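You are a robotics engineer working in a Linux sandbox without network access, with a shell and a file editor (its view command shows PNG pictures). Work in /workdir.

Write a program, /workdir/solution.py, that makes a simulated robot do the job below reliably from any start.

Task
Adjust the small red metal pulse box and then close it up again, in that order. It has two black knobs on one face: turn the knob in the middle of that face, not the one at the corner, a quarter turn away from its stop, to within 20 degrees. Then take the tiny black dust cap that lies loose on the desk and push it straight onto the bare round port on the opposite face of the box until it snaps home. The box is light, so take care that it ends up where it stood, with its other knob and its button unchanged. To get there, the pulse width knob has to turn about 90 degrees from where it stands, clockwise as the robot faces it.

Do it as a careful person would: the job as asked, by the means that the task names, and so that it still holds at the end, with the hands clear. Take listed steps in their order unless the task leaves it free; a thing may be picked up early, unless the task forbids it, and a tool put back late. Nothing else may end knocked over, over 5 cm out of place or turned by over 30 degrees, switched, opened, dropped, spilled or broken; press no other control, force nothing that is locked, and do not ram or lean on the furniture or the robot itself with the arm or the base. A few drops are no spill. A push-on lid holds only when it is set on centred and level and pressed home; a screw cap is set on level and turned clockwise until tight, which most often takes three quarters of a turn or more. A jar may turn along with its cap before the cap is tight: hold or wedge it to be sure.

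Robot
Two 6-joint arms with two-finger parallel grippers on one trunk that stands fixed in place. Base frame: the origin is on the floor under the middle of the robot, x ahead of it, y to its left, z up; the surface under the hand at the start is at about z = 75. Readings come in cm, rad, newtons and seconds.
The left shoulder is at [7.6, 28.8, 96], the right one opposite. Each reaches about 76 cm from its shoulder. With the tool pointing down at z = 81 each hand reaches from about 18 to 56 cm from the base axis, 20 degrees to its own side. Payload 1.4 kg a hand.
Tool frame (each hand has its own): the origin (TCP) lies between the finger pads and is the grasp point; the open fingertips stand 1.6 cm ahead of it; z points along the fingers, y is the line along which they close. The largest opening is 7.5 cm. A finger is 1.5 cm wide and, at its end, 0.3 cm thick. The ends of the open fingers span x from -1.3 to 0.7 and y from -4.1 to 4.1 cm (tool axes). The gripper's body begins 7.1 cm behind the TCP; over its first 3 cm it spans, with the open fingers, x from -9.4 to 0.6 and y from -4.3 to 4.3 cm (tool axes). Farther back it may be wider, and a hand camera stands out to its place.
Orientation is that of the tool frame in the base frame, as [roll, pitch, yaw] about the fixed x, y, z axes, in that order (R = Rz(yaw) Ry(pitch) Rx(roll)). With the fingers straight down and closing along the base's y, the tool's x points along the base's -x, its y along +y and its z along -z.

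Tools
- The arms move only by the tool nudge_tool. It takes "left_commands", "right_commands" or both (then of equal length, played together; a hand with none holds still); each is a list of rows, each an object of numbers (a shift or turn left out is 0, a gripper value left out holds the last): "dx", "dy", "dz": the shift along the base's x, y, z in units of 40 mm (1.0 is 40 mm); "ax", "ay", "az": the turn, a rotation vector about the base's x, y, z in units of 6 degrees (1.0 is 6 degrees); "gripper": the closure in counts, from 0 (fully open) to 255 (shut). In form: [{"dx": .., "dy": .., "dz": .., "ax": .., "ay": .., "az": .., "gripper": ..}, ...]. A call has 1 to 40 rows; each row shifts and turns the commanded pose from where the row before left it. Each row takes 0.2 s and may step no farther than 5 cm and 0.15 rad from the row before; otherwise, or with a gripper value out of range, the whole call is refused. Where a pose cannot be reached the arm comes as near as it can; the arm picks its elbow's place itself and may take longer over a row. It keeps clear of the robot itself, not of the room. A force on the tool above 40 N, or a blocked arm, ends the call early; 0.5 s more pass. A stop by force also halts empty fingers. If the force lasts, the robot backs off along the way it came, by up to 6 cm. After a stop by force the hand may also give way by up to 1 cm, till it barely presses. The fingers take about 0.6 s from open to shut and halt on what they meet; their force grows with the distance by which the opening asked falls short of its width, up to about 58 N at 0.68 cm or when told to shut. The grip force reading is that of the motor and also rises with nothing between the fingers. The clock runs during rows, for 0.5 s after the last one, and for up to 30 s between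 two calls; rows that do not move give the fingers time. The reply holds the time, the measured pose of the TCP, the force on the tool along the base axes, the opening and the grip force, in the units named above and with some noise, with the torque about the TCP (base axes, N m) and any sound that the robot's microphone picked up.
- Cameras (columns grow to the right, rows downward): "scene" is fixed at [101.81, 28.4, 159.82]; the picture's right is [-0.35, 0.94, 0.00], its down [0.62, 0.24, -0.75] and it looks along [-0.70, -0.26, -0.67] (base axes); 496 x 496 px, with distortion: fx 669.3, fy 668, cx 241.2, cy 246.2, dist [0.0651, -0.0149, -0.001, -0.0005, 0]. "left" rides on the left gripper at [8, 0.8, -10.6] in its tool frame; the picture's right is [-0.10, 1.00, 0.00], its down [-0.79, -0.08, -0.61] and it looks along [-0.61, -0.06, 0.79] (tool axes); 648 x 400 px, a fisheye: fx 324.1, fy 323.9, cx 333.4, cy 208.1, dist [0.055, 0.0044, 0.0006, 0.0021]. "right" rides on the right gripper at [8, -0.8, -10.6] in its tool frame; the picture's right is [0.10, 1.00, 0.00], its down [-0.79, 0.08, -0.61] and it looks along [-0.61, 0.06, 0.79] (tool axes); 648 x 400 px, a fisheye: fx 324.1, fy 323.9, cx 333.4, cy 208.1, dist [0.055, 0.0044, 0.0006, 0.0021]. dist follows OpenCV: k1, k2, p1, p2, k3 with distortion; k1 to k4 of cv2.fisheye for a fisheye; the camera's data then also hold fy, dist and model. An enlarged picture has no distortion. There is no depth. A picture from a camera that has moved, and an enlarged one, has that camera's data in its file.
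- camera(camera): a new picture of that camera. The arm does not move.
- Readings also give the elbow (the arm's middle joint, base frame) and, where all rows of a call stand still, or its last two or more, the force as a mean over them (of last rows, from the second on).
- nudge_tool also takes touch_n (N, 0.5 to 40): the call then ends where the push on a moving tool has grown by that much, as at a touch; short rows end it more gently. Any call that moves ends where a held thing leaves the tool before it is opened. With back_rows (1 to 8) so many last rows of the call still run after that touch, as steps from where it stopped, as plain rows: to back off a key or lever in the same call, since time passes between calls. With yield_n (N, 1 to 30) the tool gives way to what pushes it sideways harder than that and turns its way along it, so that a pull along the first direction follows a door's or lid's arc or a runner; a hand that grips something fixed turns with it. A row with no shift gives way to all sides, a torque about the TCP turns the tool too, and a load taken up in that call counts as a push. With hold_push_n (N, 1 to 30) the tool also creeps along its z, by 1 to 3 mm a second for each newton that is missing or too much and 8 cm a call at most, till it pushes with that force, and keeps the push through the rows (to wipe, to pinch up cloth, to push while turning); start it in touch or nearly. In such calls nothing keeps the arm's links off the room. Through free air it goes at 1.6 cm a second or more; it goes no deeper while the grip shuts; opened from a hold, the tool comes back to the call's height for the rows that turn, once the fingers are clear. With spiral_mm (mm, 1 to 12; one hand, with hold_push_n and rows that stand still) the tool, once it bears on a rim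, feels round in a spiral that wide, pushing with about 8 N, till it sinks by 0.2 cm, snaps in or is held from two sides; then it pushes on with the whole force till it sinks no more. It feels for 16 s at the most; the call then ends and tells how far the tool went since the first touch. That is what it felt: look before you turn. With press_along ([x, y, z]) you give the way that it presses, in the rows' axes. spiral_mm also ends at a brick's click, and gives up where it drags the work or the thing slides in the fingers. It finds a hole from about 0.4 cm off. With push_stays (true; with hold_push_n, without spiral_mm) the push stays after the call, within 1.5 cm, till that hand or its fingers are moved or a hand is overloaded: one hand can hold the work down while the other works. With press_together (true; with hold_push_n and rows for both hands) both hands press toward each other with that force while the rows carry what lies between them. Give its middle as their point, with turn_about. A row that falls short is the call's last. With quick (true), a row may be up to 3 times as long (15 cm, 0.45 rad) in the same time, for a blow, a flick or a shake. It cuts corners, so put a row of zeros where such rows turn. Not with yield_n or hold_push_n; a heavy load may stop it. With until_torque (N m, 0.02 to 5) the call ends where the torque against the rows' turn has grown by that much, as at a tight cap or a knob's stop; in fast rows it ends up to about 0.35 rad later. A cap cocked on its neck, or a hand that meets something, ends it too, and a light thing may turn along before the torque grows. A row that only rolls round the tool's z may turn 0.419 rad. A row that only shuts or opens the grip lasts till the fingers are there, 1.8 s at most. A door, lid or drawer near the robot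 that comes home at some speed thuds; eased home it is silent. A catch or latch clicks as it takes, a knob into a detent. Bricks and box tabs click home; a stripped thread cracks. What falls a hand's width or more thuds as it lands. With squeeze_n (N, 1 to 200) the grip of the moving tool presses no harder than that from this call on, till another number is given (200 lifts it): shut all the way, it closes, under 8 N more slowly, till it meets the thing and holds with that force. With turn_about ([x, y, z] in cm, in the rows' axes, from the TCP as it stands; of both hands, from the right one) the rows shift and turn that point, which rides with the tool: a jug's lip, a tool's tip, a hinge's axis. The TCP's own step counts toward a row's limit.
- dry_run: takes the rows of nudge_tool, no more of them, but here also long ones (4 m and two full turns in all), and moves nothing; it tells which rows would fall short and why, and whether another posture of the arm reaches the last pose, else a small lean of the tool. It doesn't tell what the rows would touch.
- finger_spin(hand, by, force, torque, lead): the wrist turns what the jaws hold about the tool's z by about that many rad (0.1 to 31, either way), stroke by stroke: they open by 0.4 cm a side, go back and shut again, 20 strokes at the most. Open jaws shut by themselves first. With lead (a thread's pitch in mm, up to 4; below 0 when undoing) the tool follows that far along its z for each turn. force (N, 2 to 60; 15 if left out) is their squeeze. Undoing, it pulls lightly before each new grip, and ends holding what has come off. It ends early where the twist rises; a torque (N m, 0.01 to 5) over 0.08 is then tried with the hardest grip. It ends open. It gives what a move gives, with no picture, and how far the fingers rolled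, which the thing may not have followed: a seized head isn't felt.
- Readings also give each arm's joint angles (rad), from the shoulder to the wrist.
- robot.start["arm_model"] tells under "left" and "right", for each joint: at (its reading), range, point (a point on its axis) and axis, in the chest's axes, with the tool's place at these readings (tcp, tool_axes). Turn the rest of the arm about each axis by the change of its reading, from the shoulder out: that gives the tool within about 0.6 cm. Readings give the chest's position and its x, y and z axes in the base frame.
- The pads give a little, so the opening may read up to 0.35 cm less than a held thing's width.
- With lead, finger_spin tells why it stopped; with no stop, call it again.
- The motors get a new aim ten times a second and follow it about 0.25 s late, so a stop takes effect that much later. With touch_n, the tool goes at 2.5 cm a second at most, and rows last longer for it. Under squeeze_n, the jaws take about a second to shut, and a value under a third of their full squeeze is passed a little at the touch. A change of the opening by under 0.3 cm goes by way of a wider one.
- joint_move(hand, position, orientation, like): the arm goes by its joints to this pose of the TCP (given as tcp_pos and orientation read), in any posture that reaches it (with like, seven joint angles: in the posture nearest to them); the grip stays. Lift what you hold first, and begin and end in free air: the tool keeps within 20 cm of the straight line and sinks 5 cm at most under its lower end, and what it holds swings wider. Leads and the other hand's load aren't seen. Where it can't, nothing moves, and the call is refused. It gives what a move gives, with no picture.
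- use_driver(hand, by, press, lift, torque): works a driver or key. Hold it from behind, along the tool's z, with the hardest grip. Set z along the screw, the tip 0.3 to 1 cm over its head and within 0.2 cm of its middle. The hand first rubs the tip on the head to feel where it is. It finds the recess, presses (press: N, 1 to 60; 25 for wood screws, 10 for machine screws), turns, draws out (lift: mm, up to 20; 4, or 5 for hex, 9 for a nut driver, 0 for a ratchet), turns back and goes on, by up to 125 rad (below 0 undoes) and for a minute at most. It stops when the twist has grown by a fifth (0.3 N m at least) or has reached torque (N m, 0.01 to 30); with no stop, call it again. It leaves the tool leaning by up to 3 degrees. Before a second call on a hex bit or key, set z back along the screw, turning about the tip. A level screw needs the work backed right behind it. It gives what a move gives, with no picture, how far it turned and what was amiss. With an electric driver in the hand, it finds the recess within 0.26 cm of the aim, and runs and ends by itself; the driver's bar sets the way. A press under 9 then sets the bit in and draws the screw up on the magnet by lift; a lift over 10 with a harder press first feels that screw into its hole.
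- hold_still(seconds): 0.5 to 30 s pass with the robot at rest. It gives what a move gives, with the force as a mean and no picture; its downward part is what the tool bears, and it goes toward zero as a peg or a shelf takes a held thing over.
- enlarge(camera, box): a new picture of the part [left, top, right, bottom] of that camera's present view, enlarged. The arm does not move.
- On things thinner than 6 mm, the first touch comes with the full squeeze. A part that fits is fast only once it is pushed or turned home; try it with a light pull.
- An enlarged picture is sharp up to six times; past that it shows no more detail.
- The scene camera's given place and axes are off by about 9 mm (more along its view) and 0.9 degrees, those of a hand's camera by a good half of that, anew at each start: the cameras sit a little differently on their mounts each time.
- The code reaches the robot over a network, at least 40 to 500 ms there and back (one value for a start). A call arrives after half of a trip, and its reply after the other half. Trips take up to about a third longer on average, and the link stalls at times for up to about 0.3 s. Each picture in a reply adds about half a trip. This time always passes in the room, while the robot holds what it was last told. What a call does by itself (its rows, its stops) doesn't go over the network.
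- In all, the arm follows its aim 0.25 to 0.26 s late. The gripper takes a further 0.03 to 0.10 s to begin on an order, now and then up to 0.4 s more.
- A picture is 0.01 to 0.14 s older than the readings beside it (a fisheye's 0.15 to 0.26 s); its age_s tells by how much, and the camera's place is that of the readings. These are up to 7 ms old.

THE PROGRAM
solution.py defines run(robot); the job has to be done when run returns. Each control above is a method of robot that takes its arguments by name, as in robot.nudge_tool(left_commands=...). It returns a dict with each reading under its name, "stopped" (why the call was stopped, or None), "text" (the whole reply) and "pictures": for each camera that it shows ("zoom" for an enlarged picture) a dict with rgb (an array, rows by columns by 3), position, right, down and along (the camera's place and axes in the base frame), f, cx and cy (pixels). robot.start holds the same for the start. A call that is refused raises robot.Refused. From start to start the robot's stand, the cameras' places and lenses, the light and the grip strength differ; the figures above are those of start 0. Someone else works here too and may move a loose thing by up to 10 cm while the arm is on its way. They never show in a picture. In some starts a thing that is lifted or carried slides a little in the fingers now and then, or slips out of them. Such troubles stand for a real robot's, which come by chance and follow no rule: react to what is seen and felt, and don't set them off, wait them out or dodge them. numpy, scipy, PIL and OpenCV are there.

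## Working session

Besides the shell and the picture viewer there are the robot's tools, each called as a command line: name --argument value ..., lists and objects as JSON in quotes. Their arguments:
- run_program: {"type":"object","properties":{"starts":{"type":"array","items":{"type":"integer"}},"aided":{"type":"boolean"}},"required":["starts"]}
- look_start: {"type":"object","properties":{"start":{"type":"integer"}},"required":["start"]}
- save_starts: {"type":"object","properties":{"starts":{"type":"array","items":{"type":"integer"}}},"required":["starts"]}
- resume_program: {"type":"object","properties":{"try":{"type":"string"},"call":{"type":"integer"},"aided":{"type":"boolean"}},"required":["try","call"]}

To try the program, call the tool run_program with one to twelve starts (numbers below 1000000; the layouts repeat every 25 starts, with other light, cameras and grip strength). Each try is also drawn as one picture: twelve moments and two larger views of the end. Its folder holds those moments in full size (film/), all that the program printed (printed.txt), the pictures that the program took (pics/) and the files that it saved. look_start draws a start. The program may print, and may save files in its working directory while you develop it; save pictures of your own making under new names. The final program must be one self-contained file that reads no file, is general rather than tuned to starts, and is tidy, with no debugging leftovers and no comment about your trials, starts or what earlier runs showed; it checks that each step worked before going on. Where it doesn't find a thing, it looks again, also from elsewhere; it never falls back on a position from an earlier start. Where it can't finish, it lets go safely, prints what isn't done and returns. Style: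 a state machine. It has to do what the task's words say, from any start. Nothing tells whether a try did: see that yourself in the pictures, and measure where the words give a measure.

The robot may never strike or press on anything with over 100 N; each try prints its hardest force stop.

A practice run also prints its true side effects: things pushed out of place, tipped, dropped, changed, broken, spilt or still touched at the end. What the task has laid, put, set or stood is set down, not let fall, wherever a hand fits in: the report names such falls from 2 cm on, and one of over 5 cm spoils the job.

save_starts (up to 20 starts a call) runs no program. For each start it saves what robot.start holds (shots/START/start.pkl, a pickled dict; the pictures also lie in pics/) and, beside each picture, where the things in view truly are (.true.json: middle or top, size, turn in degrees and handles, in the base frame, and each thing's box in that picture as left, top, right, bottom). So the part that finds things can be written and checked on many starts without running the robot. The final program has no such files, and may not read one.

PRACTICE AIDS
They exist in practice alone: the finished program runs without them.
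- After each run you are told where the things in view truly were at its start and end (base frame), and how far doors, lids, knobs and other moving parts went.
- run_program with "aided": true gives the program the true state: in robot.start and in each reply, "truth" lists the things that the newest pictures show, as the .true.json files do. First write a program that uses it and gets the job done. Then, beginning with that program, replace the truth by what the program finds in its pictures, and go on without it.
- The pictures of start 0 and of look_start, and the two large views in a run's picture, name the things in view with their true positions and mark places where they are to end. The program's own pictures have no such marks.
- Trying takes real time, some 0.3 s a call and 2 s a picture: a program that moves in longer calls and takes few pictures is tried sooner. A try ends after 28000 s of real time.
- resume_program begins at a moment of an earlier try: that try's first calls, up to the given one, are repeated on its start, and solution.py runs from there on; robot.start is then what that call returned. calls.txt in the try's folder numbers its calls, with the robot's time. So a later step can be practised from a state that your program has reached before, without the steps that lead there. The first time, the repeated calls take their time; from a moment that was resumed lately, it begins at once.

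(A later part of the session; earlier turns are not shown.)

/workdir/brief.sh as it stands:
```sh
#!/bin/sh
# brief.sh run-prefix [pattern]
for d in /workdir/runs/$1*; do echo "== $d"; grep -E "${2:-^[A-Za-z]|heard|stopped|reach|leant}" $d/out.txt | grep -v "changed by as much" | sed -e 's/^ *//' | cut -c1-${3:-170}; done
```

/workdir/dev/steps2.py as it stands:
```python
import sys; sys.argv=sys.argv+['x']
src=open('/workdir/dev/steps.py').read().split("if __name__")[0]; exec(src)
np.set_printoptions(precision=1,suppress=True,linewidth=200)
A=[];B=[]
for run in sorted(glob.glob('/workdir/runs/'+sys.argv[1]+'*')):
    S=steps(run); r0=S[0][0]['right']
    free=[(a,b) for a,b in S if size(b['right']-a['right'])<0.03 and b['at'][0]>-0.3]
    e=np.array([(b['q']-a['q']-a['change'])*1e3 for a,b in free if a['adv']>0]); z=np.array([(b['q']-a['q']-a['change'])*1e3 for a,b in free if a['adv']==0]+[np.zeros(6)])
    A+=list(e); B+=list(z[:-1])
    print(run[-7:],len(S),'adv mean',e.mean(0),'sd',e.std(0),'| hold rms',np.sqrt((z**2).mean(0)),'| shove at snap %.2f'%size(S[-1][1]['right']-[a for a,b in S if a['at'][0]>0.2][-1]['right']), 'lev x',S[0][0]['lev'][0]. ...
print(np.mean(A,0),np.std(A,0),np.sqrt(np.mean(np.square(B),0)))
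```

```bash
cd /workdir; ./brief.sh 020 "Setback|Not done|heard|stopped|^put|seated|Traceback|Error|^inspect|^stage|^attitude|^settling|^The" 120; python dev/steps2.py 020 | cut -c1-200
```

```text
== /workdir/runs/020_start11
stage [ -5.  35. -50.] 14 17
put 0.41 0.2
attitude [  0. -20.   0.] 8.74188788716801
settling [ 0.04 -0.03  0.02]
stage [  0. -35. 120.] 18 20
.121 t266 l n2 [39.71 -4.19 81.96] F[-2.3, 0.3, 2.5] w0.76 g43.5 q[  37   34  129  -31   50 -104]   heard: snap
seated [-0.76  0.01  0.03]
put 0.17 0.7
inspect 0.7369738817214966
The knob is turned, the cap is on and the box is in its place.
== /workdir/runs/020_start15
stage [ -5.  35. -50.] 16 16
put 0.12 1.0
attitude [  0. -20.   0.] 8.957037541042572
settling [ 0.05 -0.04 -0.05]
stage [ 10. -35. 110.] 18 18
.168 t296 l n2 [39.29 -9.36 83.33] F[-2.9, 2.8, 3.2] w0.76 g44.1 q[ 40  37 119 -31  44 -81]   heard: snap
seated [-0.75  0.01 -0.01]
put 0.18 0.8
inspect 0.6645254492759705
The knob is turned, the cap is on and the box is in its place.
== /workdir/runs/020_start16
stage [ -5.  35. -50.] 13 18
put 0.06 0.9
attitude [  0. -20.   0.] 9.151098657061734
settling [ 0.03 -0.09  0.03]
stage [  0. -35. 120.] 18 23
.128 t235 l n2 [37.87 -4.53 84.45] F[-3.0, 1.3, 3.5] w0.76 g34.6 q[ 40  29 137 -44  54 -91]   heard: snap
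seated [-0.79  0.03 -0.01]
put 0.09 0.7
inspect 0.7012009620666504
The knob is turned, the cap is on and the box is in its place.
== /workdir/runs/020_start7
Setback: the box slid down in the fingers.
put 0.12 0.1
stage [ -5.  35. -50.] 15 16
put 0.22 0.3
attitude [  0. -20.   0.] 8.987242863371392
settling [ 0.08 -0.04  0.01]
stage [ 10. -35. 110.] 20 20
.369 t522 l n2 [39.74 -8.59 82.19] F[-2.3, 2.5, 2.2] w0.75 g36.8 q[ 38  39 117 -26  41 -85]   heard: snap
seated [-0.72 -0.02 -0.02]
put 0.22 0.1
inspect 0.5596433281898499
The knob is turned, the cap is on and the box is in its place.
start11 11 adv mean [-1.3  3.6 -0.4 -2.   0.4  0.9] sd [1.3 1.5 2.2 4.7 3.2 2.8] | hold rms [0.9 0.3 1.2 9.8 1.4 3.9] | shove at snap 0.09 lev x [ -9. -15.   9.   1.  -2.   0.] z [ 10. -44. -45. -23. 
start15 35 adv mean [-1.1  0.1 -0.8 -0.7  0.3  0.8] sd [1.  1.7 3.2 5.7 2.7 5.5] | hold rms [1.4 0.5 2.2 4.5 4.  4.5] | shove at snap 0.07 lev x [-14. -18.   6.   0.  -2.   0.] z [  1. -47. -48. -24. 
start16 14 adv mean [ 0.5 -0.8 -1.   2.4  1.   1.8] sd [2.9 1.4 1.6 1.6 3.7 3.3] | hold rms [1.6 0.6 0.2 2.5 4.1 2.2] | shove at snap 0.25 lev x [ -8. -12.  13.   0.  -1.   0.] z [  4. -44. -46. -25. 
_start7 121 adv mean [-0.9 -0.4 -1.9 -1.6  0.5  0.4] sd [1.5 2.5 4.1 4.8 2.5 5.3] | hold rms [1.1 1.4 2.4 3.8 2.7 5.5] | shove at snap 0.05 lev x [-18. -18.   5.   0.  -2.   0.] z [ -2. -45. -47. -23.
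[-0.8  0.  -1.5 -1.1  0.5  0.6] [1.6 2.5 3.7 5.  2.7 5. ] [1.2 1.3 2.4 4.6 3.1 5.4]
```

```bash
cd /workdir && ./brief.sh 020_start7 "^port|heard|Setback" 50 | sed -e 's/port //g' -e 's/  */ /g' | awk '{printf "%-42s| ", $0; if (NR%4==0) print ""}'
```

```text
== /workdir/runs/020_start7               | Setback: the box slid down in the fingers.| 1.12 [ 0. -0.13] [-0.09 0.05] 0.0         | 0.67 [-0.01 0.25] [-0.07 -0.65] 0.01      | 
0.66 [0.04 0.04] [-0.2 0.27] 0.01         | 0.32 [-0.17 0.11] [0.42 0.31] 0.01        | 0.3 [0.07 0.01] [-0.03 0.82] 0.01         | 0.21 [-0.16 0.32] [0.14 0.5 ] 0.03        | 
0.22 [-0.06 0.08] [-0.28 1.83] 0.03       | 0.05 [-0.13 0.28] [-0.33 1.86] 0.03       | 0.07 [0. 0.16] [-0.89 2.89] 0.03          | 0.06 [-0.06 0.01] [-0.68 3.51] 0.03       | 
-0.0 [-0.13 0.28] [-0.63 3.26] 0.04       | 0.02 [-0.02 0.07] [-1.14 4.47] 0.04       | -0.17 [-0.18 0.29] [-0.92 4.3 ] 0.04      | -0.15 [-0.06 0.16] [-1.47 5.33] 0.04      | 
-0.13 [-0.02 0.01] [-1.71 6.08] 0.04      | -0.26 [-0.12 0.24] [-1.66 5.79] 0.05      | -0.23 [-0. 0.17] [-2.19 6.52] 0.05        | -0.24 [-0.1 0.11] [-2.09 7.18] 0.06       | 
-0.21 [-0.02 0.05] [-2.44 7.55] 0.06      | -0.39 [-0.12 0.11] [-2.51 7.73] 0.07      | -0.37 [-0.03 0.06] [-2.89 8.13] 0.07      | -0.45 [-0.02 -0. ] [-2.98 8.38] 0.07      | 
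-0.54 [ 0.01 -0.05] [-3.09 8.47] 0.07     | -0.64 [-0. -0.03] [-3.2 8.6] 0.09         | -0.79 [ 0.01 -0.05] [-3.38 8.44] 0.12     | -0.8 [ 0.02 -0.04] [-3.51 8.44] 0.21      | 
-0.8 [ 0.02 -0.04] [-3.62 8.42] 0.35      | -0.81 [ 0.04 -0.03] [-3.71 8.38] 0.42     | -0.81 [ 0.03 -0.04] [-3.72 8.37] 0.42     | -0.81 [ 0.02 -0.04] [-3.77 8.33] 0.54     | 
1.26 [-0.11 -0.02] [0.25 0.26] 0.0        | 0.9 [-0.03 -0.16] [-0.04 0.35] 0.01       | 0.47 [0.07 0.12] [-0.29 -0.26] 0.01       | 0.19 [0. 0.31] [-0.11 -0.2 ] 0.02         | 
0.14 [ 0.04 -0. ] [-0.12 1.17] 0.02       | 0.02 [-0.25 0.53] [0.32 0.41] 0.03        | 0.0 [0. 0.08] [-0.53 2.44] 0.03           | -0.01 [ 0.05 -0.01] [-0.65 2.82] 0.04     | 
-0.11 [-0.14 0.24] [-0.4 2.59] 0.04       | -0.12 [-0.02 0.11] [-0.85 3.39] 0.04      | -0.13 [-0.1 0.24] [-0.64 3.36] 0.05       | -0.13 [-0.05 0.06] [-0.98 4.21] 0.05      | 
-0.29 [-0.13 0.15] [-1.03 4.32] 0.07      | -0.31 [ 0.01 -0.01] [-1.49 5.18] 0.07     | -0.41 [-0.04 0.04] [-1.63 5.26] 0.04      | -0.41 [-0.05 0.04] [-1.82 5.66] 0.08      | 
-0.41 [-0.07 0.04] [-2. 6.11] 0.15        | -0.43 [-0.07 0.04] [-2.12 6.48] 0.25      | -0.43 [-0.07 0.03] [-2.26 6.79] 0.29      | -0.44 [-0.07 0.03] [-2.44 7.12] 0.35      | 
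-0.44 [-0.08 0.03] [-2.66 7.42] 0.47      | -0.44 [-0.08 0.02] [-2.83 7.61] 0.53      | -0.45 [-0.07 0.02] [-3.13 7.88] 0.66      | 1.14 [ 0.02 -0.09] [-0.14 0.2 ] 0.0       | 
0.84 [-0.22 0.37] [ 0.12 -0.64] 0.02      | 0.81 [0.12 0.03] [-0.82 0.68] 0.03        | 0.5 [-0.05 0.1 ] [-0.5 0.57] 0.04         | 0.26 [0.06 0.26] [-0.67 0.52] 0.08        | 
0.22 [-0.02 0.11] [-0.53 1.46] 0.09       | 0.04 [-0.22 0.18] [-0.16 1.55] 0.1        | 0.05 [-0.03 -0. ] [-0.82 2.37] 0.11       | -0.0 [-0.07 0.07] [-0.86 2.35] 0.12       | 
-0.0 [0.02 0. ] [-1.16 2.67] 0.12         | -0.12 [-0.04 0.1 ] [-1.21 2.55] 0.13      | -0.14 [0.02 0.05] [-1.4 2.88] 0.13        | -0.25 [-0.11 0.26] [-1.26 2.82] 0.13      | 
-0.25 [-0.05 0.07] [-1.63 3.81] 0.14      | -0.27 [0.01 0.08] [-1.84 4.04] 0.14       | -0.35 [-0.09 0.09] [-1.81 4.38] 0.13      | -0.35 [0.1 0. ] [-2.39 4.78] 0.14         | 
-0.39 [-0.05 0.1 ] [-2.04 4.81] 0.13      | -0.39 [-0.01 0.02] [-2.27 5.26] 0.14      | -0.47 [-0.03 -0. ] [-2.32 5.27] 0.14      | -0.6 [-0.01 -0.03] [-2.47 5.28] 0.14      | 
-0.74 [ 0.01 -0.04] [-2.58 5.26] 0.15     | -0.83 [-0.01 -0.02] [-2.67 5.18] 0.14     | -0.84 [ 0.01 -0.02] [-2.75 5.23] 0.12     | -0.83 [-0.01 -0.02] [-2.85 5.49] 0.13     | 
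-0.85 [ 0.01 -0.02] [-2.98 5.71] 0.19     | -0.85 [ 0.01 -0.02] [-3.16 5.88] 0.26     | -0.85 [ 0.01 -0.03] [-3.21 6.05] 0.37     | -0.85 [ 0.02 -0.03] [-3.38 6.17] 0.53     | 
-0.85 [ 0.02 -0.03] [-3.61 6.47] 0.64     | 1.1 [-0.17 -0.17] [-0.09 0.58] 0.0        | 0.75 [ 0.07 -0.06] [-0.9 -0.04] 0.01      | 0.33 [0.02 0.14] [-0.67 -0.38] 0.03       | 
0.13 [-0.1 0.09] [-0.75 -0.3 ] 0.07       | 0.09 [ 0. -0.] [-1.06 0.09] 0.08          | -0.01 [-0.08 0.1 ] [-1.07 -0.04] 0.09     | -0.03 [-0.04 0.07] [-1.16 0.26] 0.09      | 
-0.03 [0.04 0.19] [-1.46 0.22] 0.09       | -0.06 [0.07 0.06] [-1.61 0.83] 0.11       | -0.07 [0.02 0.06] [-1.57 1.06] 0.12       | -0.18 [-0.09 0.16] [-1.51 1.01] 0.13      | 
-0.2 [0.01 0.09] [-1.91 1.52] 0.13        | -0.3 [-0.07 0.17] [-1.81 1.53] 0.14       | -0.32 [-0.04 0.18] [-2.05 1.95] 0.15      | -0.31 [0.01 0.01] [-2.38 2.66] 0.16       | 
-0.43 [-0.01 0.06] [-2.63 2.91] 0.1       | -0.44 [-0.04 0.06] [-2.77 3.46] 0.07      | -0.45 [-0.05 0.06] [-3.02 3.78] 0.07      | -0.44 [-0.06 0.05] [-3.39 4.24] 0.11      | 
-0.46 [-0.06 0.05] [-3.65 4.71] 0.23      | -0.47 [-0.06 0.05] [-3.89 4.98] 0.28      | -0.46 [-0.07 0.04] [-4.23 5.35] 0.36      | -0.46 [-0.08 0.04] [-4.54 5.76] 0.47      | 
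-0.47 [-0.07 0.03] [-4.83 6.06] 0.6       | 1.22 [-0.08 -0.27] [0.02 0.39] 0.0        | 0.77 [0.01 0.36] [-0.29 -1.17] 0.02       | 0.74 [0.06 0.05] [-0.38 0.13] 0.03        | 
0.47 [0.05 0.19] [-0.18 0.21] 0.04        | 0.37 [ 0.11 -0.17] [0.03 1.33] 0.05       | 0.38 [ 0.04 -0.02] [0.09 0.78] 0.06       | 0.27 [-0.16 -0.03] [0.46 0.69] 0.07       | 
0.26 [-0.02 -0.12] [-0. 0.94] 0.08        | 0.12 [-0.17 0.06] [0.25 0.35] 0.09        | 0.11 [ 0.01 -0.14] [-0.26 0.91] 0.1       | 0.09 [-0.03 0.02] [-0.14 0.31] 0.11       | 
-0.07 [-0.09 0.04] [-0.23 0.25] 0.12      | -0.1 [0.01 0.02] [-0.44 0.44] 0.13        | -0.33 [-0.07 0.1 ] [-0.43 0.37] 0.13      | -0.33 [-0. 0.] [-0.61 0.77] 0.14          | 
-0.39 [-0.06 0.05] [-0.65 0.7 ] 0.1       | -0.5 [-0.06 -0. ] [-0.81 0.98] 0.03       | .369 t522 l n2 [39.74 -8.59 82.19] F[-2.3, 2.5, 2.| 
```

```bash
cd /workdir && ls && cat build.sh && wc -l src/*.py && cat src/d_job.py
```

```text
__pycache__
an.py
an2.py
an3.py
an4.py
an5.py
brief.sh
build.sh
dev
keep_v1.py
mkx.py
mont.py
ov.py
pics
runs
shots
show.py
solution.py
src
src_v1
src_v2
start0
t1.py
tabl.py
v
#!/bin/sh
# build.sh [dbg [extra.py]]
cd /workdir
if [ "$1" = dbg ]; then cat src/[a-d]_*.py $2 dev/dbg.py > solution.py; else cat src/[a-d]_*.py | grep -v '#DEV$' > solution.py; fi
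python -m py_compile solution.py && wc -l solution.py
  126 src/a_geom.py
  262 src/b_sight.py
  211 src/c_arm.py
  473 src/d_job.py
 1072 total


# ---------------------------------------------------------------- the job

BOX_GRASP = Pose([-0.3, 0, 0.8], DOWN)                                   # the right tool in the box's frame
FACING_KNOBS = np.array([[0, 0, 1], [1, 0, 0], [0, 1, 0]], float)        # the left tool's axes in the box's frame
STANDING = np.array([[0, 1, 0], [0, 0, 1], [1, 0, 0]], float)            # a cap on its legs, in the base frame
FINGERTIP = np.array([0.0, 0.0, 1.6])
AHEAD = np.array([0.0, 0.0, 1.0])
STAGE_HEIGHT, STAGE_TILT = 3.9, 35                                       # how the box is held up for the left hand
QUARTER_TURN, STROKE = 90, 47
SEATED = 0.77                                                            # how far the cap goes over the port
GOOD_FIT = 0.64
MOST_VISITS, MOST_SETBACKS = 8, 14


def at_knob(roll, back=0.0):
    """The left tool on the middle knob, or drawn back from it, in the box's frame."""
    return Pose(MIDDLE_KNOB, FACING_KNOBS @ spin(z=roll)) @ Pose([-0.12, 0, -1.05 - back])


def at_port(held_cap, gap):
    """The left tool with the cap that far before the port and the fingers clear of the button, in the box's frame."""
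    along = held_cap.R[:, 0]
    across = np.cross([0, 1, 0], along) / size(np.cross([0, 1, 0], along))
    return Pose(PORT + [gap, 0, 0], spin(8)) @ Pose(held_cap.p, np.c_[along, across, np.cross(along, across)]).inv()


class Job:
    """The state machine. Each state is a method that checks its own work and returns the next state."""

    def __init__(self, robot):
        self.rig = Rig(robot)
        self.left, self.right = self.rig.left, self.rig.right
        self.box = None          # where the box stands on the desk, by the right arm's readings
        self.home = None         # where it belongs
        self.held_box = None     # the box in the right hand
        self.skew = Pose()       # takes the right arm's readings to the left arm's
        self.cap = None          # where the cap is on the desk, by the left arm's readings
        self.held_cap = None     # the cap in the left hand
        self.pointer = self.knob_goal = None
        self.left_at_box = self.knob_turned = self.cap_on = False
        self.box_home = True

    def run(self):
        state, visits, setbacks = self.choose, Counter(), 0
        while state:
            try:
                visits[state] += 1
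                if visits[state] > MOST_VISITS:
                    raise Trouble(f'{state.__name__} makes no headway')
                state = state()
            except Trouble as trouble:
                print(f'Setback: {trouble}.')
                visits.clear()
                setbacks += 1
                state = self.regroup if setbacks <= MOST_SETBACKS else self.give_up

    def choose(self):
        if self.box is None:
            return self.find_box
        if self.held_cap is not None:
            return self.take_box if self.knob_turned else self.put_cap_back
        if not self.knob_turned or not self.box_home:
            return self.take_box
        return self.inspect if self.cap_on else self.find_cap

    def regroup(self):
        """After a setback: the left hand clear, the box on the desk, and a fresh look for it."""
        self.leave_box()
        if self.left.least_width is None:
            self.held_cap = None
            self.left.open(max(self.left.width, 2.4))
            self.left.rise(8)
        if self.right.least_width is not None:
            return self.put_box
        self.right.open()
        self.right.rise(10)
        self.box = self.held_box = None
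        return self.choose

    def give_up(self):
        """Set down what is held, lift the hands clear and tell what is left."""
        with suppress(Trouble):
            self.leave_box()
        for arm, set_down in ((self.right, self.put_box), (self.left, self.put_cap_back)):
            with suppress(Trouble):
                if arm.least_width is not None:
                    set_down()
            with suppress(Trouble):
                arm.open()
                arm.rise(10)
        steps = {'turning the knob': self.knob_turned, 'pushing the cap on': self.cap_on, 'putting the box back': self.box_home}
        print('Not done: ' + (', '.join(step for step, done in steps.items() if not done) or 'the last check') + '.')

    def inspect(self):
        """The last look: the box in its place, with the cap on its port."""
        right = self.right
        right.sweep(self.box @ Pose([2, 0, 6], DOWN))
        view = self.see_standing_box()
        seat = right.tool.inv() @ self.box @ Pose(PORT - [SEATED, 0, 0])
        hiding = fingers(right.width) + [right.tool.inv()(self.box(BOX))]
        score = max(fit_cap(view, seat @ Pose(R=spin(roll)), (0.08, 0.08, 0.08, 20, 2, 2), hiding)[1] for roll in (0, 45, 90, 135))
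        print('inspect', score)  #DEV
        right.rise(12)
        self.cap_on = score > 0.3
        if not self.cap_on:
            raise Trouble('the cap is not on the port')
        print('The knob is turned, the cap is on and the box is in its place.')

    # ---- looking

    def calibrate(self, arm):
        """Correct the camera's listed place by where it sees its own fingertips."""
        if arm.mount is not arm.listed_mount:
            return
        arm.open()
        start = arm.tool
        for shift in ((0, 0, 0), (-3, 0, 1), (0, 2, 2), (0, -2, 2), (-5, 3, 4), (3, 0, 4)):
            if any(shift):
                arm.line(start.moved(shift))
            offset, score = fit_fingers(arm.look([0, 0, 1], 6))
            if score > 0.7:
                arm.mount = offset.inv() @ arm.listed_mount
                return
        raise Trouble(f'the {arm.name} camera does not show its fingertips clearly')

    def see_box(self, arm, guess, radius, holder=()):
        """The box in that hand's frame, found near a guess, and the view that shows it."""
        view, hiding = arm.look(guess.p, radius), fingers(arm.width)
        box, score = fit_box(view, [guess], hiding, holder)
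        if score < 0.75:
            ray = (guess.p - arm.mount.p) / size(guess.p - arm.mount.p)
            guesses = [Pose(guess.p, turn(ray * angle) @ guess.R) for angle in (0, -0.17, 0.17)]
            box, score = max((box, score), fit_box(view, guesses, hiding, holder, radius / 2), key=score_of)
        if score < GOOD_FIT:
            raise Trouble(f'the {arm.name} camera does not show the box clearly')
        return box, view

    def see_standing_box(self, radius=4.8):
        box, view = self.see_box(self.right, self.right.tool.inv() @ self.box, radius)
        self.box = self.right.tool @ box
        return view

    def see_held_box(self):
        self.held_box = self.see_box(self.right, self.held_box, 4.8)[0]

    def presented_box(self):
        """The box in the left hand's frame, by the readings."""
        return self.left.tool.inv() @ self.skew @ self.right.tool @ self.held_box

    def see_presented_box(self, radius=4.2):
        holder = [self.held_box.inv()(part) for part in fingers(BOX_WIDTH)]
        box, view = self.see_box(self.left, self.presented_box(), radius, holder)
        self.skew = self.left.tool @ box @ (self.right.tool @ self.held_box).inv()
        return view

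    def check_knobs(self, view):
        """From the right hand around the box: the knobs face it, and a turned knob has stayed so."""
        box = self.right.tool.inv() @ self.box
        if knob_evidence(view, box, fingers(self.right.width)) < 0.5:
            raise Trouble('the knobs are not at the expected end of the box')
        pointer = read_pointer(view, box, MIDDLE_KNOB)
        if self.knob_turned and pointer is not None and abs(wrap(self.knob_goal - pointer)) > 15:
            self.knob_turned = False
            raise Trouble('the knob has moved')

    # ---- the left hand at the box

    def come_to_box(self, goal):
        """Bring the left tool to a pose in the box's frame that leaves room for the readings' errors."""
        self.left.rise(8)
        self.left_at_box = True
        self.left.sweep(self.left.tool @ self.presented_box() @ goal)
        self.see_presented_box(6.5)

    def line_up(self, goal, within):
        """Bring the left tool to a pose in the box's frame, still clear of the box, looking after each move."""
        for _ in range(6):
            self.left.line(self.left.tool @ self.presented_box() @ goal)
            view = self.see_presented_box()
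            distance, angle = (self.presented_box() @ goal).gap_to(Pose())
            if distance < within and angle < 3:
                return view
        raise Trouble('the left hand does not settle in front of the box')

    def leave_box(self):
        if self.left_at_box:
            self.left_at_box = False
            if self.left.least_width is None and self.left.width < 1.5:
                self.left.open(1.9)
            self.left.line(self.left.tool @ Pose(-5 * AHEAD), 0.7)
            self.left.make_room(self.home.p)

    # ---- the box

    def find_box(self):
        right = self.right
        for viewpoint in (None, [34, -12, DESK + 20], [42, -4, DESK + 20], [42, -20, DESK + 20], [26, -4, DESK + 20]):
            if viewpoint:
                self.left.make_room(viewpoint)
                right.sweep(Pose(viewpoint, DOWN))
            for xy in red_patches(right.survey(DESK + 2))[:3]:
                to_hand = right.tool.inv()
                guesses = [to_hand @ Pose([*xy, DESK + BOX_HEIGHT / 2], spin(z=yaw)) for yaw in range(0, 180, 15)]
                view, hiding = right.look(guesses[0].p, 7), fingers(right.width)
                box, score = fit_box(view, guesses, hiding, reach=3)
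                box = max(box, box @ Pose(R=spin(z=180)), key=lambda way: knob_evidence(view, way, hiding))
                box, score = fit_box(view, [box], hiding)
                if score > 0.6:
                    self.box = right.tool @ box
                    return self.choose
        raise Trouble('the box was not found')

    def take_box(self):
        right = self.right
        self.left.make_room(self.box.p)
        right.sweep(self.box @ Pose(7 * UP, DOWN))
        self.calibrate(right)
        self.see_standing_box(6)
        right.line(self.box @ BOX_GRASP.moved(2.8 * UP))
        self.see_standing_box()
        if self.home is None or self.box_home and self.box.gap_to(self.home)[0] > 2:     # it has not been touched yet
            self.home = self.box
        self.box_home = False
        for _ in range(4):
            right.line(self.box @ BOX_GRASP, 0.6, touch_n=12)
            view = self.see_standing_box()
            if (np.abs((self.box.inv() @ right.tool).p - BOX_GRASP.p) < [0.45, 0.45, 0.25]).all():
                break
        else:
            raise Trouble('the right hand does not get round the box')
        self.check_knobs(view)
        self.held_box = right.tool.inv() @ self.box
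        right.close(200)
        if abs(right.width - BOX_WIDTH) > 0.4:
            raise Trouble('the box is not in the fingers')
        right.least_width = BOX_WIDTH - 0.8
        right.line(right.tool.moved(2.4 * UP), 0.6)
        if not self.knob_turned:
            return self.present_knobs
        return self.put_box if self.held_cap is None else self.present_port

    def present(self, attitudes, works):
        """Hold the box over its place, turned so that both arms have the most joint travel to spare."""
        def leeway(box):
            return min([self.right.linkage.leeway(box @ self.held_box.inv())] +
                       [self.left.linkage.leeway(box @ tool) for tool in works])

        self.check_grip()
        stage = max((Pose(self.home.p + STAGE_HEIGHT * UP, attitude) for attitude in attitudes), key=leeway)
        print('stage', Rotation.from_matrix(stage.R).as_euler('xyz', degrees=True), round(leeway(stage)), round(self.right.linkage.leeway(stage @ self.held_box.inv())))  #DEV
        self.right.sweep(stage @ self.held_box.inv())
        self.check_grip()

    def check_grip(self):
        self.see_held_box()
        if self.held_box.inv().p[2] > 1.7:
            raise Trouble('the box slid down in the fingers')

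    def put_box(self):
        right = self.right
        self.leave_box()
        right.sweep(self.home.moved(2.6 * UP) @ self.held_box.inv())
        with suppress(Trouble):
            self.see_held_box()
        right.line(self.home.moved(0.8 * UP) @ self.held_box.inv())
        for _ in range(3):
            right.line(self.home.moved(-1.2 * UP) @ self.held_box.inv(), 0.3, touch_n=5)
            self.box = right.tool @ self.held_box
            if self.box.p[2] < self.home.p[2] + 0.4:
                break
        right.open()
        self.held_box = None
        view = self.see_standing_box()
        distance, angle = self.box.gap_to(self.home)
        print('put', round(distance, 2), round(angle, 1))  #DEV
        self.box_home = distance < 1 and angle < 6
        self.check_knobs(view)
        right.rise(8)
        return self.choose

    # ---- the knob

    def present_knobs(self):
        self.calibrate(self.left)
        self.present([spin(roll, STAGE_TILT, yaw) for yaw in (-70, -60, -50) for roll in (-10, -5, 0)],
                     [at_knob(-STROKE / 2), at_knob(STROKE / 2), at_knob(0, 6)])
        self.left.open(1.9)
        self.come_to_box(at_knob(0, 6))
        return self.read_knob

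    def read_knob(self):
        view = self.line_up(at_knob(-STROKE / 2, 1.6), 0.45)
        self.pointer = read_pointer(view, self.presented_box(), MIDDLE_KNOB)
        print('pointer', self.pointer)  #DEV
        if self.pointer is None:
            raise Trouble("the knob's line cannot be read")
        if self.knob_goal is None:
            self.knob_goal = self.pointer + QUARTER_TURN
        self.knob_turned = abs(wrap(self.knob_goal - self.pointer)) < 6
        return self.put_box if self.knob_turned else self.turn_knob

    def turn_knob(self):
        """One stroke; a short one keeps the fingers clear of the corner knob."""
        left, stroke = self.left, np.clip(wrap(self.knob_goal - self.pointer), -STROKE, STROKE)
        roll = -STROKE / 2 - min(stroke, 0)
        if stroke < 0:
            self.line_up(at_knob(roll, 1.6), 0.45)
        for _ in range(8):
            miss = (self.presented_box() @ at_knob(roll)).p
            print('knob miss', miss)  #DEV
            if size(miss[:2]) < 0.2 and abs(miss[2]) < 0.25:
                break
            left.guide(FINGERTIP, miss, AHEAD, min(miss[2], 0.9) if size(miss[:2]) < 0.3 and abs(miss[2]) > 0.2 else 0)
            self.see_presented_box()
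        else:
            raise Trouble('the fingers do not get round the knob')
        left.close(15)
        if not 0.7 < left.width < 1.2:
            raise Trouble('the knob is not in the fingers')
        start, pivot = left.tool, Pose([self.presented_box()(MIDDLE_KNOB)[0], 0, 0])
        left.drive([left.joints_at(start @ pivot @ Pose(R=spin(z=angle)) @ pivot.inv()) for angle in np.linspace(0, stroke, 16)[1:]])
        left.open(1.9)
        left.line(left.tool @ Pose(-1.8 * AHEAD), 0.5)
        return self.read_knob

    # ---- the cap

    def see_cap(self, guesses, radius):
        """The cap on the desk, found near one of the guesses, or None."""
        left = self.left
        guesses = [left.tool.inv() @ guess for guess in guesses]
        view, hiding = left.look(guesses[0](CAP_BODY), radius), fingers(left.width)
        dark, fits = np.clip(view.darkness, -22, -10), []
        for guess in guesses:
            for share in (-0.08, 0, 0.08):
                seed, _ = slide(view, guess.moved(share * (view.camera.p - guess.p)), dark, CAP, radius / 2, hiding)
                fits.append(fit_cap(view, seed, (1, 1, 1, 20, 3, 3), hiding))
        cap, score = max(fits, key=score_of)
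        return left.tool @ cap if score > GOOD_FIT else None

    def track_cap(self, radius):
        self.cap = self.see_cap([self.cap], radius)
        if self.cap is None:
            raise Trouble('the cap is no longer where it was')

    def see_held_cap(self, guesses):
        """Tells whether the cap shows clearly in the fingers, at a guess or else slid along its axis from one."""
        view = self.left.look(guesses[0].p, 2.4)
        guesses = [guess.moved([0, -guess(CAP_BODY)[1], 0]) for guess in guesses]
        for slips in ([0], np.arange(-0.3, 0.31, 0.06)):
            cap, score = max((fit_cap(view, guess @ Pose([slip, 0, 0]), (0.1, 0.1, 0.1, 20, 5, 5), fingertips(CAP_WIDTH))
                              for guess in guesses for slip in slips), key=score_of)
            if score > GOOD_FIT:
                self.held_cap = cap
                return True
        return False

    def find_cap(self):
        left = self.left
        left.rise(8)
        left.open()
        for viewpoint in ([34, 10, DESK + 16], [42, 18, DESK + 16], [42, 0, DESK + 16], [26, 18, DESK + 16], [26, 0, DESK + 16]):
            self.right.make_room(viewpoint)
            left.sweep(Pose(viewpoint, DOWN))
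            for xy in dark_spots(left.survey(DESK + 0.6))[:4]:
                self.cap = self.see_cap([Pose([*xy, DESK], spin(z=yaw) @ STANDING) for yaw in range(0, 180, 30)], 3)
                if self.cap:
                    return self.take_cap
        raise Trouble('the cap was not found')

    def take_cap(self):
        left = self.left

        def grasp(attitude, above):
            return Pose(self.cap([0.66 + above, 0, 0]), turn(np.cross(UP, self.cap.R[:, 0])) @ attitude) @ Pose(-FINGERTIP)

        def merit(attitude):
            """Well within reach first, then with the cap's legs away from the fingers."""
            return min(left.linkage.leeway(grasp(attitude, 0)), left.linkage.leeway(grasp(attitude, 4)), 12) - \
                6 * abs(attitude[:, 1] @ self.cap.R[:, 1]) - 8 * size(attitude[:2, 2])

        attitude = max((spin(y=-lean, z=yaw) @ DOWN for lean in (20, 30) for yaw in range(-75, 76, 15)), key=merit)
        print('attitude', Rotation.from_matrix(attitude @ DOWN).as_euler('xyz', degrees=True), merit(attitude))  #DEV
        self.right.make_room(self.cap.p)
        left.open(2.4)
        left.sweep(grasp(attitude, 4))
        self.track_cap(4)
        left.line(grasp(attitude, 1.3))
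        for _ in range(12):
            self.track_cap(2.4)
            cap = left.tool.inv() @ self.cap
            miss, way = cap([0.66, 0, 0]) - FINGERTIP, -cap.R[:, 0]
            ahead = miss @ way
            aside = miss - ahead * way
            print('cap miss', round(ahead, 2), aside)  #DEV
            if abs(ahead) < 0.13 and abs(aside[1]) < 0.12 and size(aside) < 0.25:
                break
            if size(aside) > 0.5:
                left.line(grasp(attitude, max(ahead, 0.8)))
            else:
                left.guide(FINGERTIP, aside, way, 0.8 * ahead if abs(ahead) > 0.1 else 0)
        else:
            raise Trouble('the fingers do not get round the cap')
        left.close(30)
        if not 0.55 < left.width < 1.05:
            raise Trouble('the cap is not in the fingers')
        self.held_cap, left.least_width = cap, 0.4
        settling = cap.step_to(left.tool.inv() @ self.cap)
        print('settling', settling[:3])  #DEV
        left.line(left.tool.moved(1.5 * UP), 0.5)
        clear = self.see_held_cap([cap.stepped(share * settling) for share in np.linspace(0, 1, 5)])
        return self.choose if clear else self.put_cap_back

    def put_cap_back(self):
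        left = self.left
        self.right.make_room(self.cap.p)
        left.sweep(self.cap.moved(3 * UP) @ self.held_cap.inv())
        left.line(self.cap.moved(-0.3 * UP) @ self.held_cap.inv(), 0.3, touch_n=4)
        left.open(2.4)
        self.held_cap = None
        left.rise(8)
        return self.choose

    def present_port(self):
        self.present([spin(roll, -STAGE_TILT, yaw) for yaw in range(90, 141, 10) for roll in (-10, 0, 10)],
                     [at_port(self.held_cap, -1), at_port(self.held_cap, 6)])
        self.come_to_box(at_port(self.held_cap, 6))
        self.line_up(at_port(self.held_cap, 2.5), 0.8)
        return self.push_cap

    def push_cap(self):
        """Ease the cap onto the port in small steps, centring it after each; back off where it misses or jams."""
        left = self.left
        self.see_held_cap([self.held_cap])
        self.line_up(at_port(self.held_cap, 1.1), 0.4)
        self.rig.sounds, holder = '', self.right.tool
        for _ in range(30):
            box = self.presented_box()
            cap = box.inv() @ self.held_cap
            gap, *aside = cap.p - PORT
            toward_leg, between_legs = np.abs(aside @ cap.R[1:, 1:])
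            print('port', round(gap, 2), np.array(aside), np.degrees(cap.R[1:, 0]), round(self.right.tool.gap_to(holder)[0], 2))  #DEV
            missed = gap < 0 and (toward_leg > 0.27 or between_legs > 0.6) or gap < -0.55 and size(aside) > 0.3
            if missed or self.right.tool.gap_to(holder)[0] > 0.55:
                break
            if gap > -0.1:
                centred = size(aside) < 0.08 + 0.3 * max(gap - 0.1, 0)
            else:
                centred = toward_leg < 0.15 and between_legs < 0.08
            left.guide(self.held_cap.p, -box.R[:, 1:] @ np.where(np.abs(aside) > 0.03, aside, 0), -box.R[:, 0],
                       max(0.15, gap / 2.5) if centred else 0)
            self.see_presented_box()
            if 'snap' in self.rig.sounds:
                return self.let_go_of_cap
        left.line(left.tool @ Pose(box.R[:, 0] * (1.2 - gap)), 0.4)
        return self.push_cap

    def let_go_of_cap(self):
        left = self.left
        print('seated', self.presented_box().inv()(self.held_cap.p) - PORT)  #DEV
        left.open(1.9)
        self.held_cap = None
        left.line(left.tool @ Pose(self.presented_box().R[:, 0] * 1.5), 0.5)
        if 'pop' in self.rig.sounds:
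            raise Trouble('the cap came off again')
        self.cap_on = True
        return self.put_box


def run(robot):
    Job(robot).run()
```

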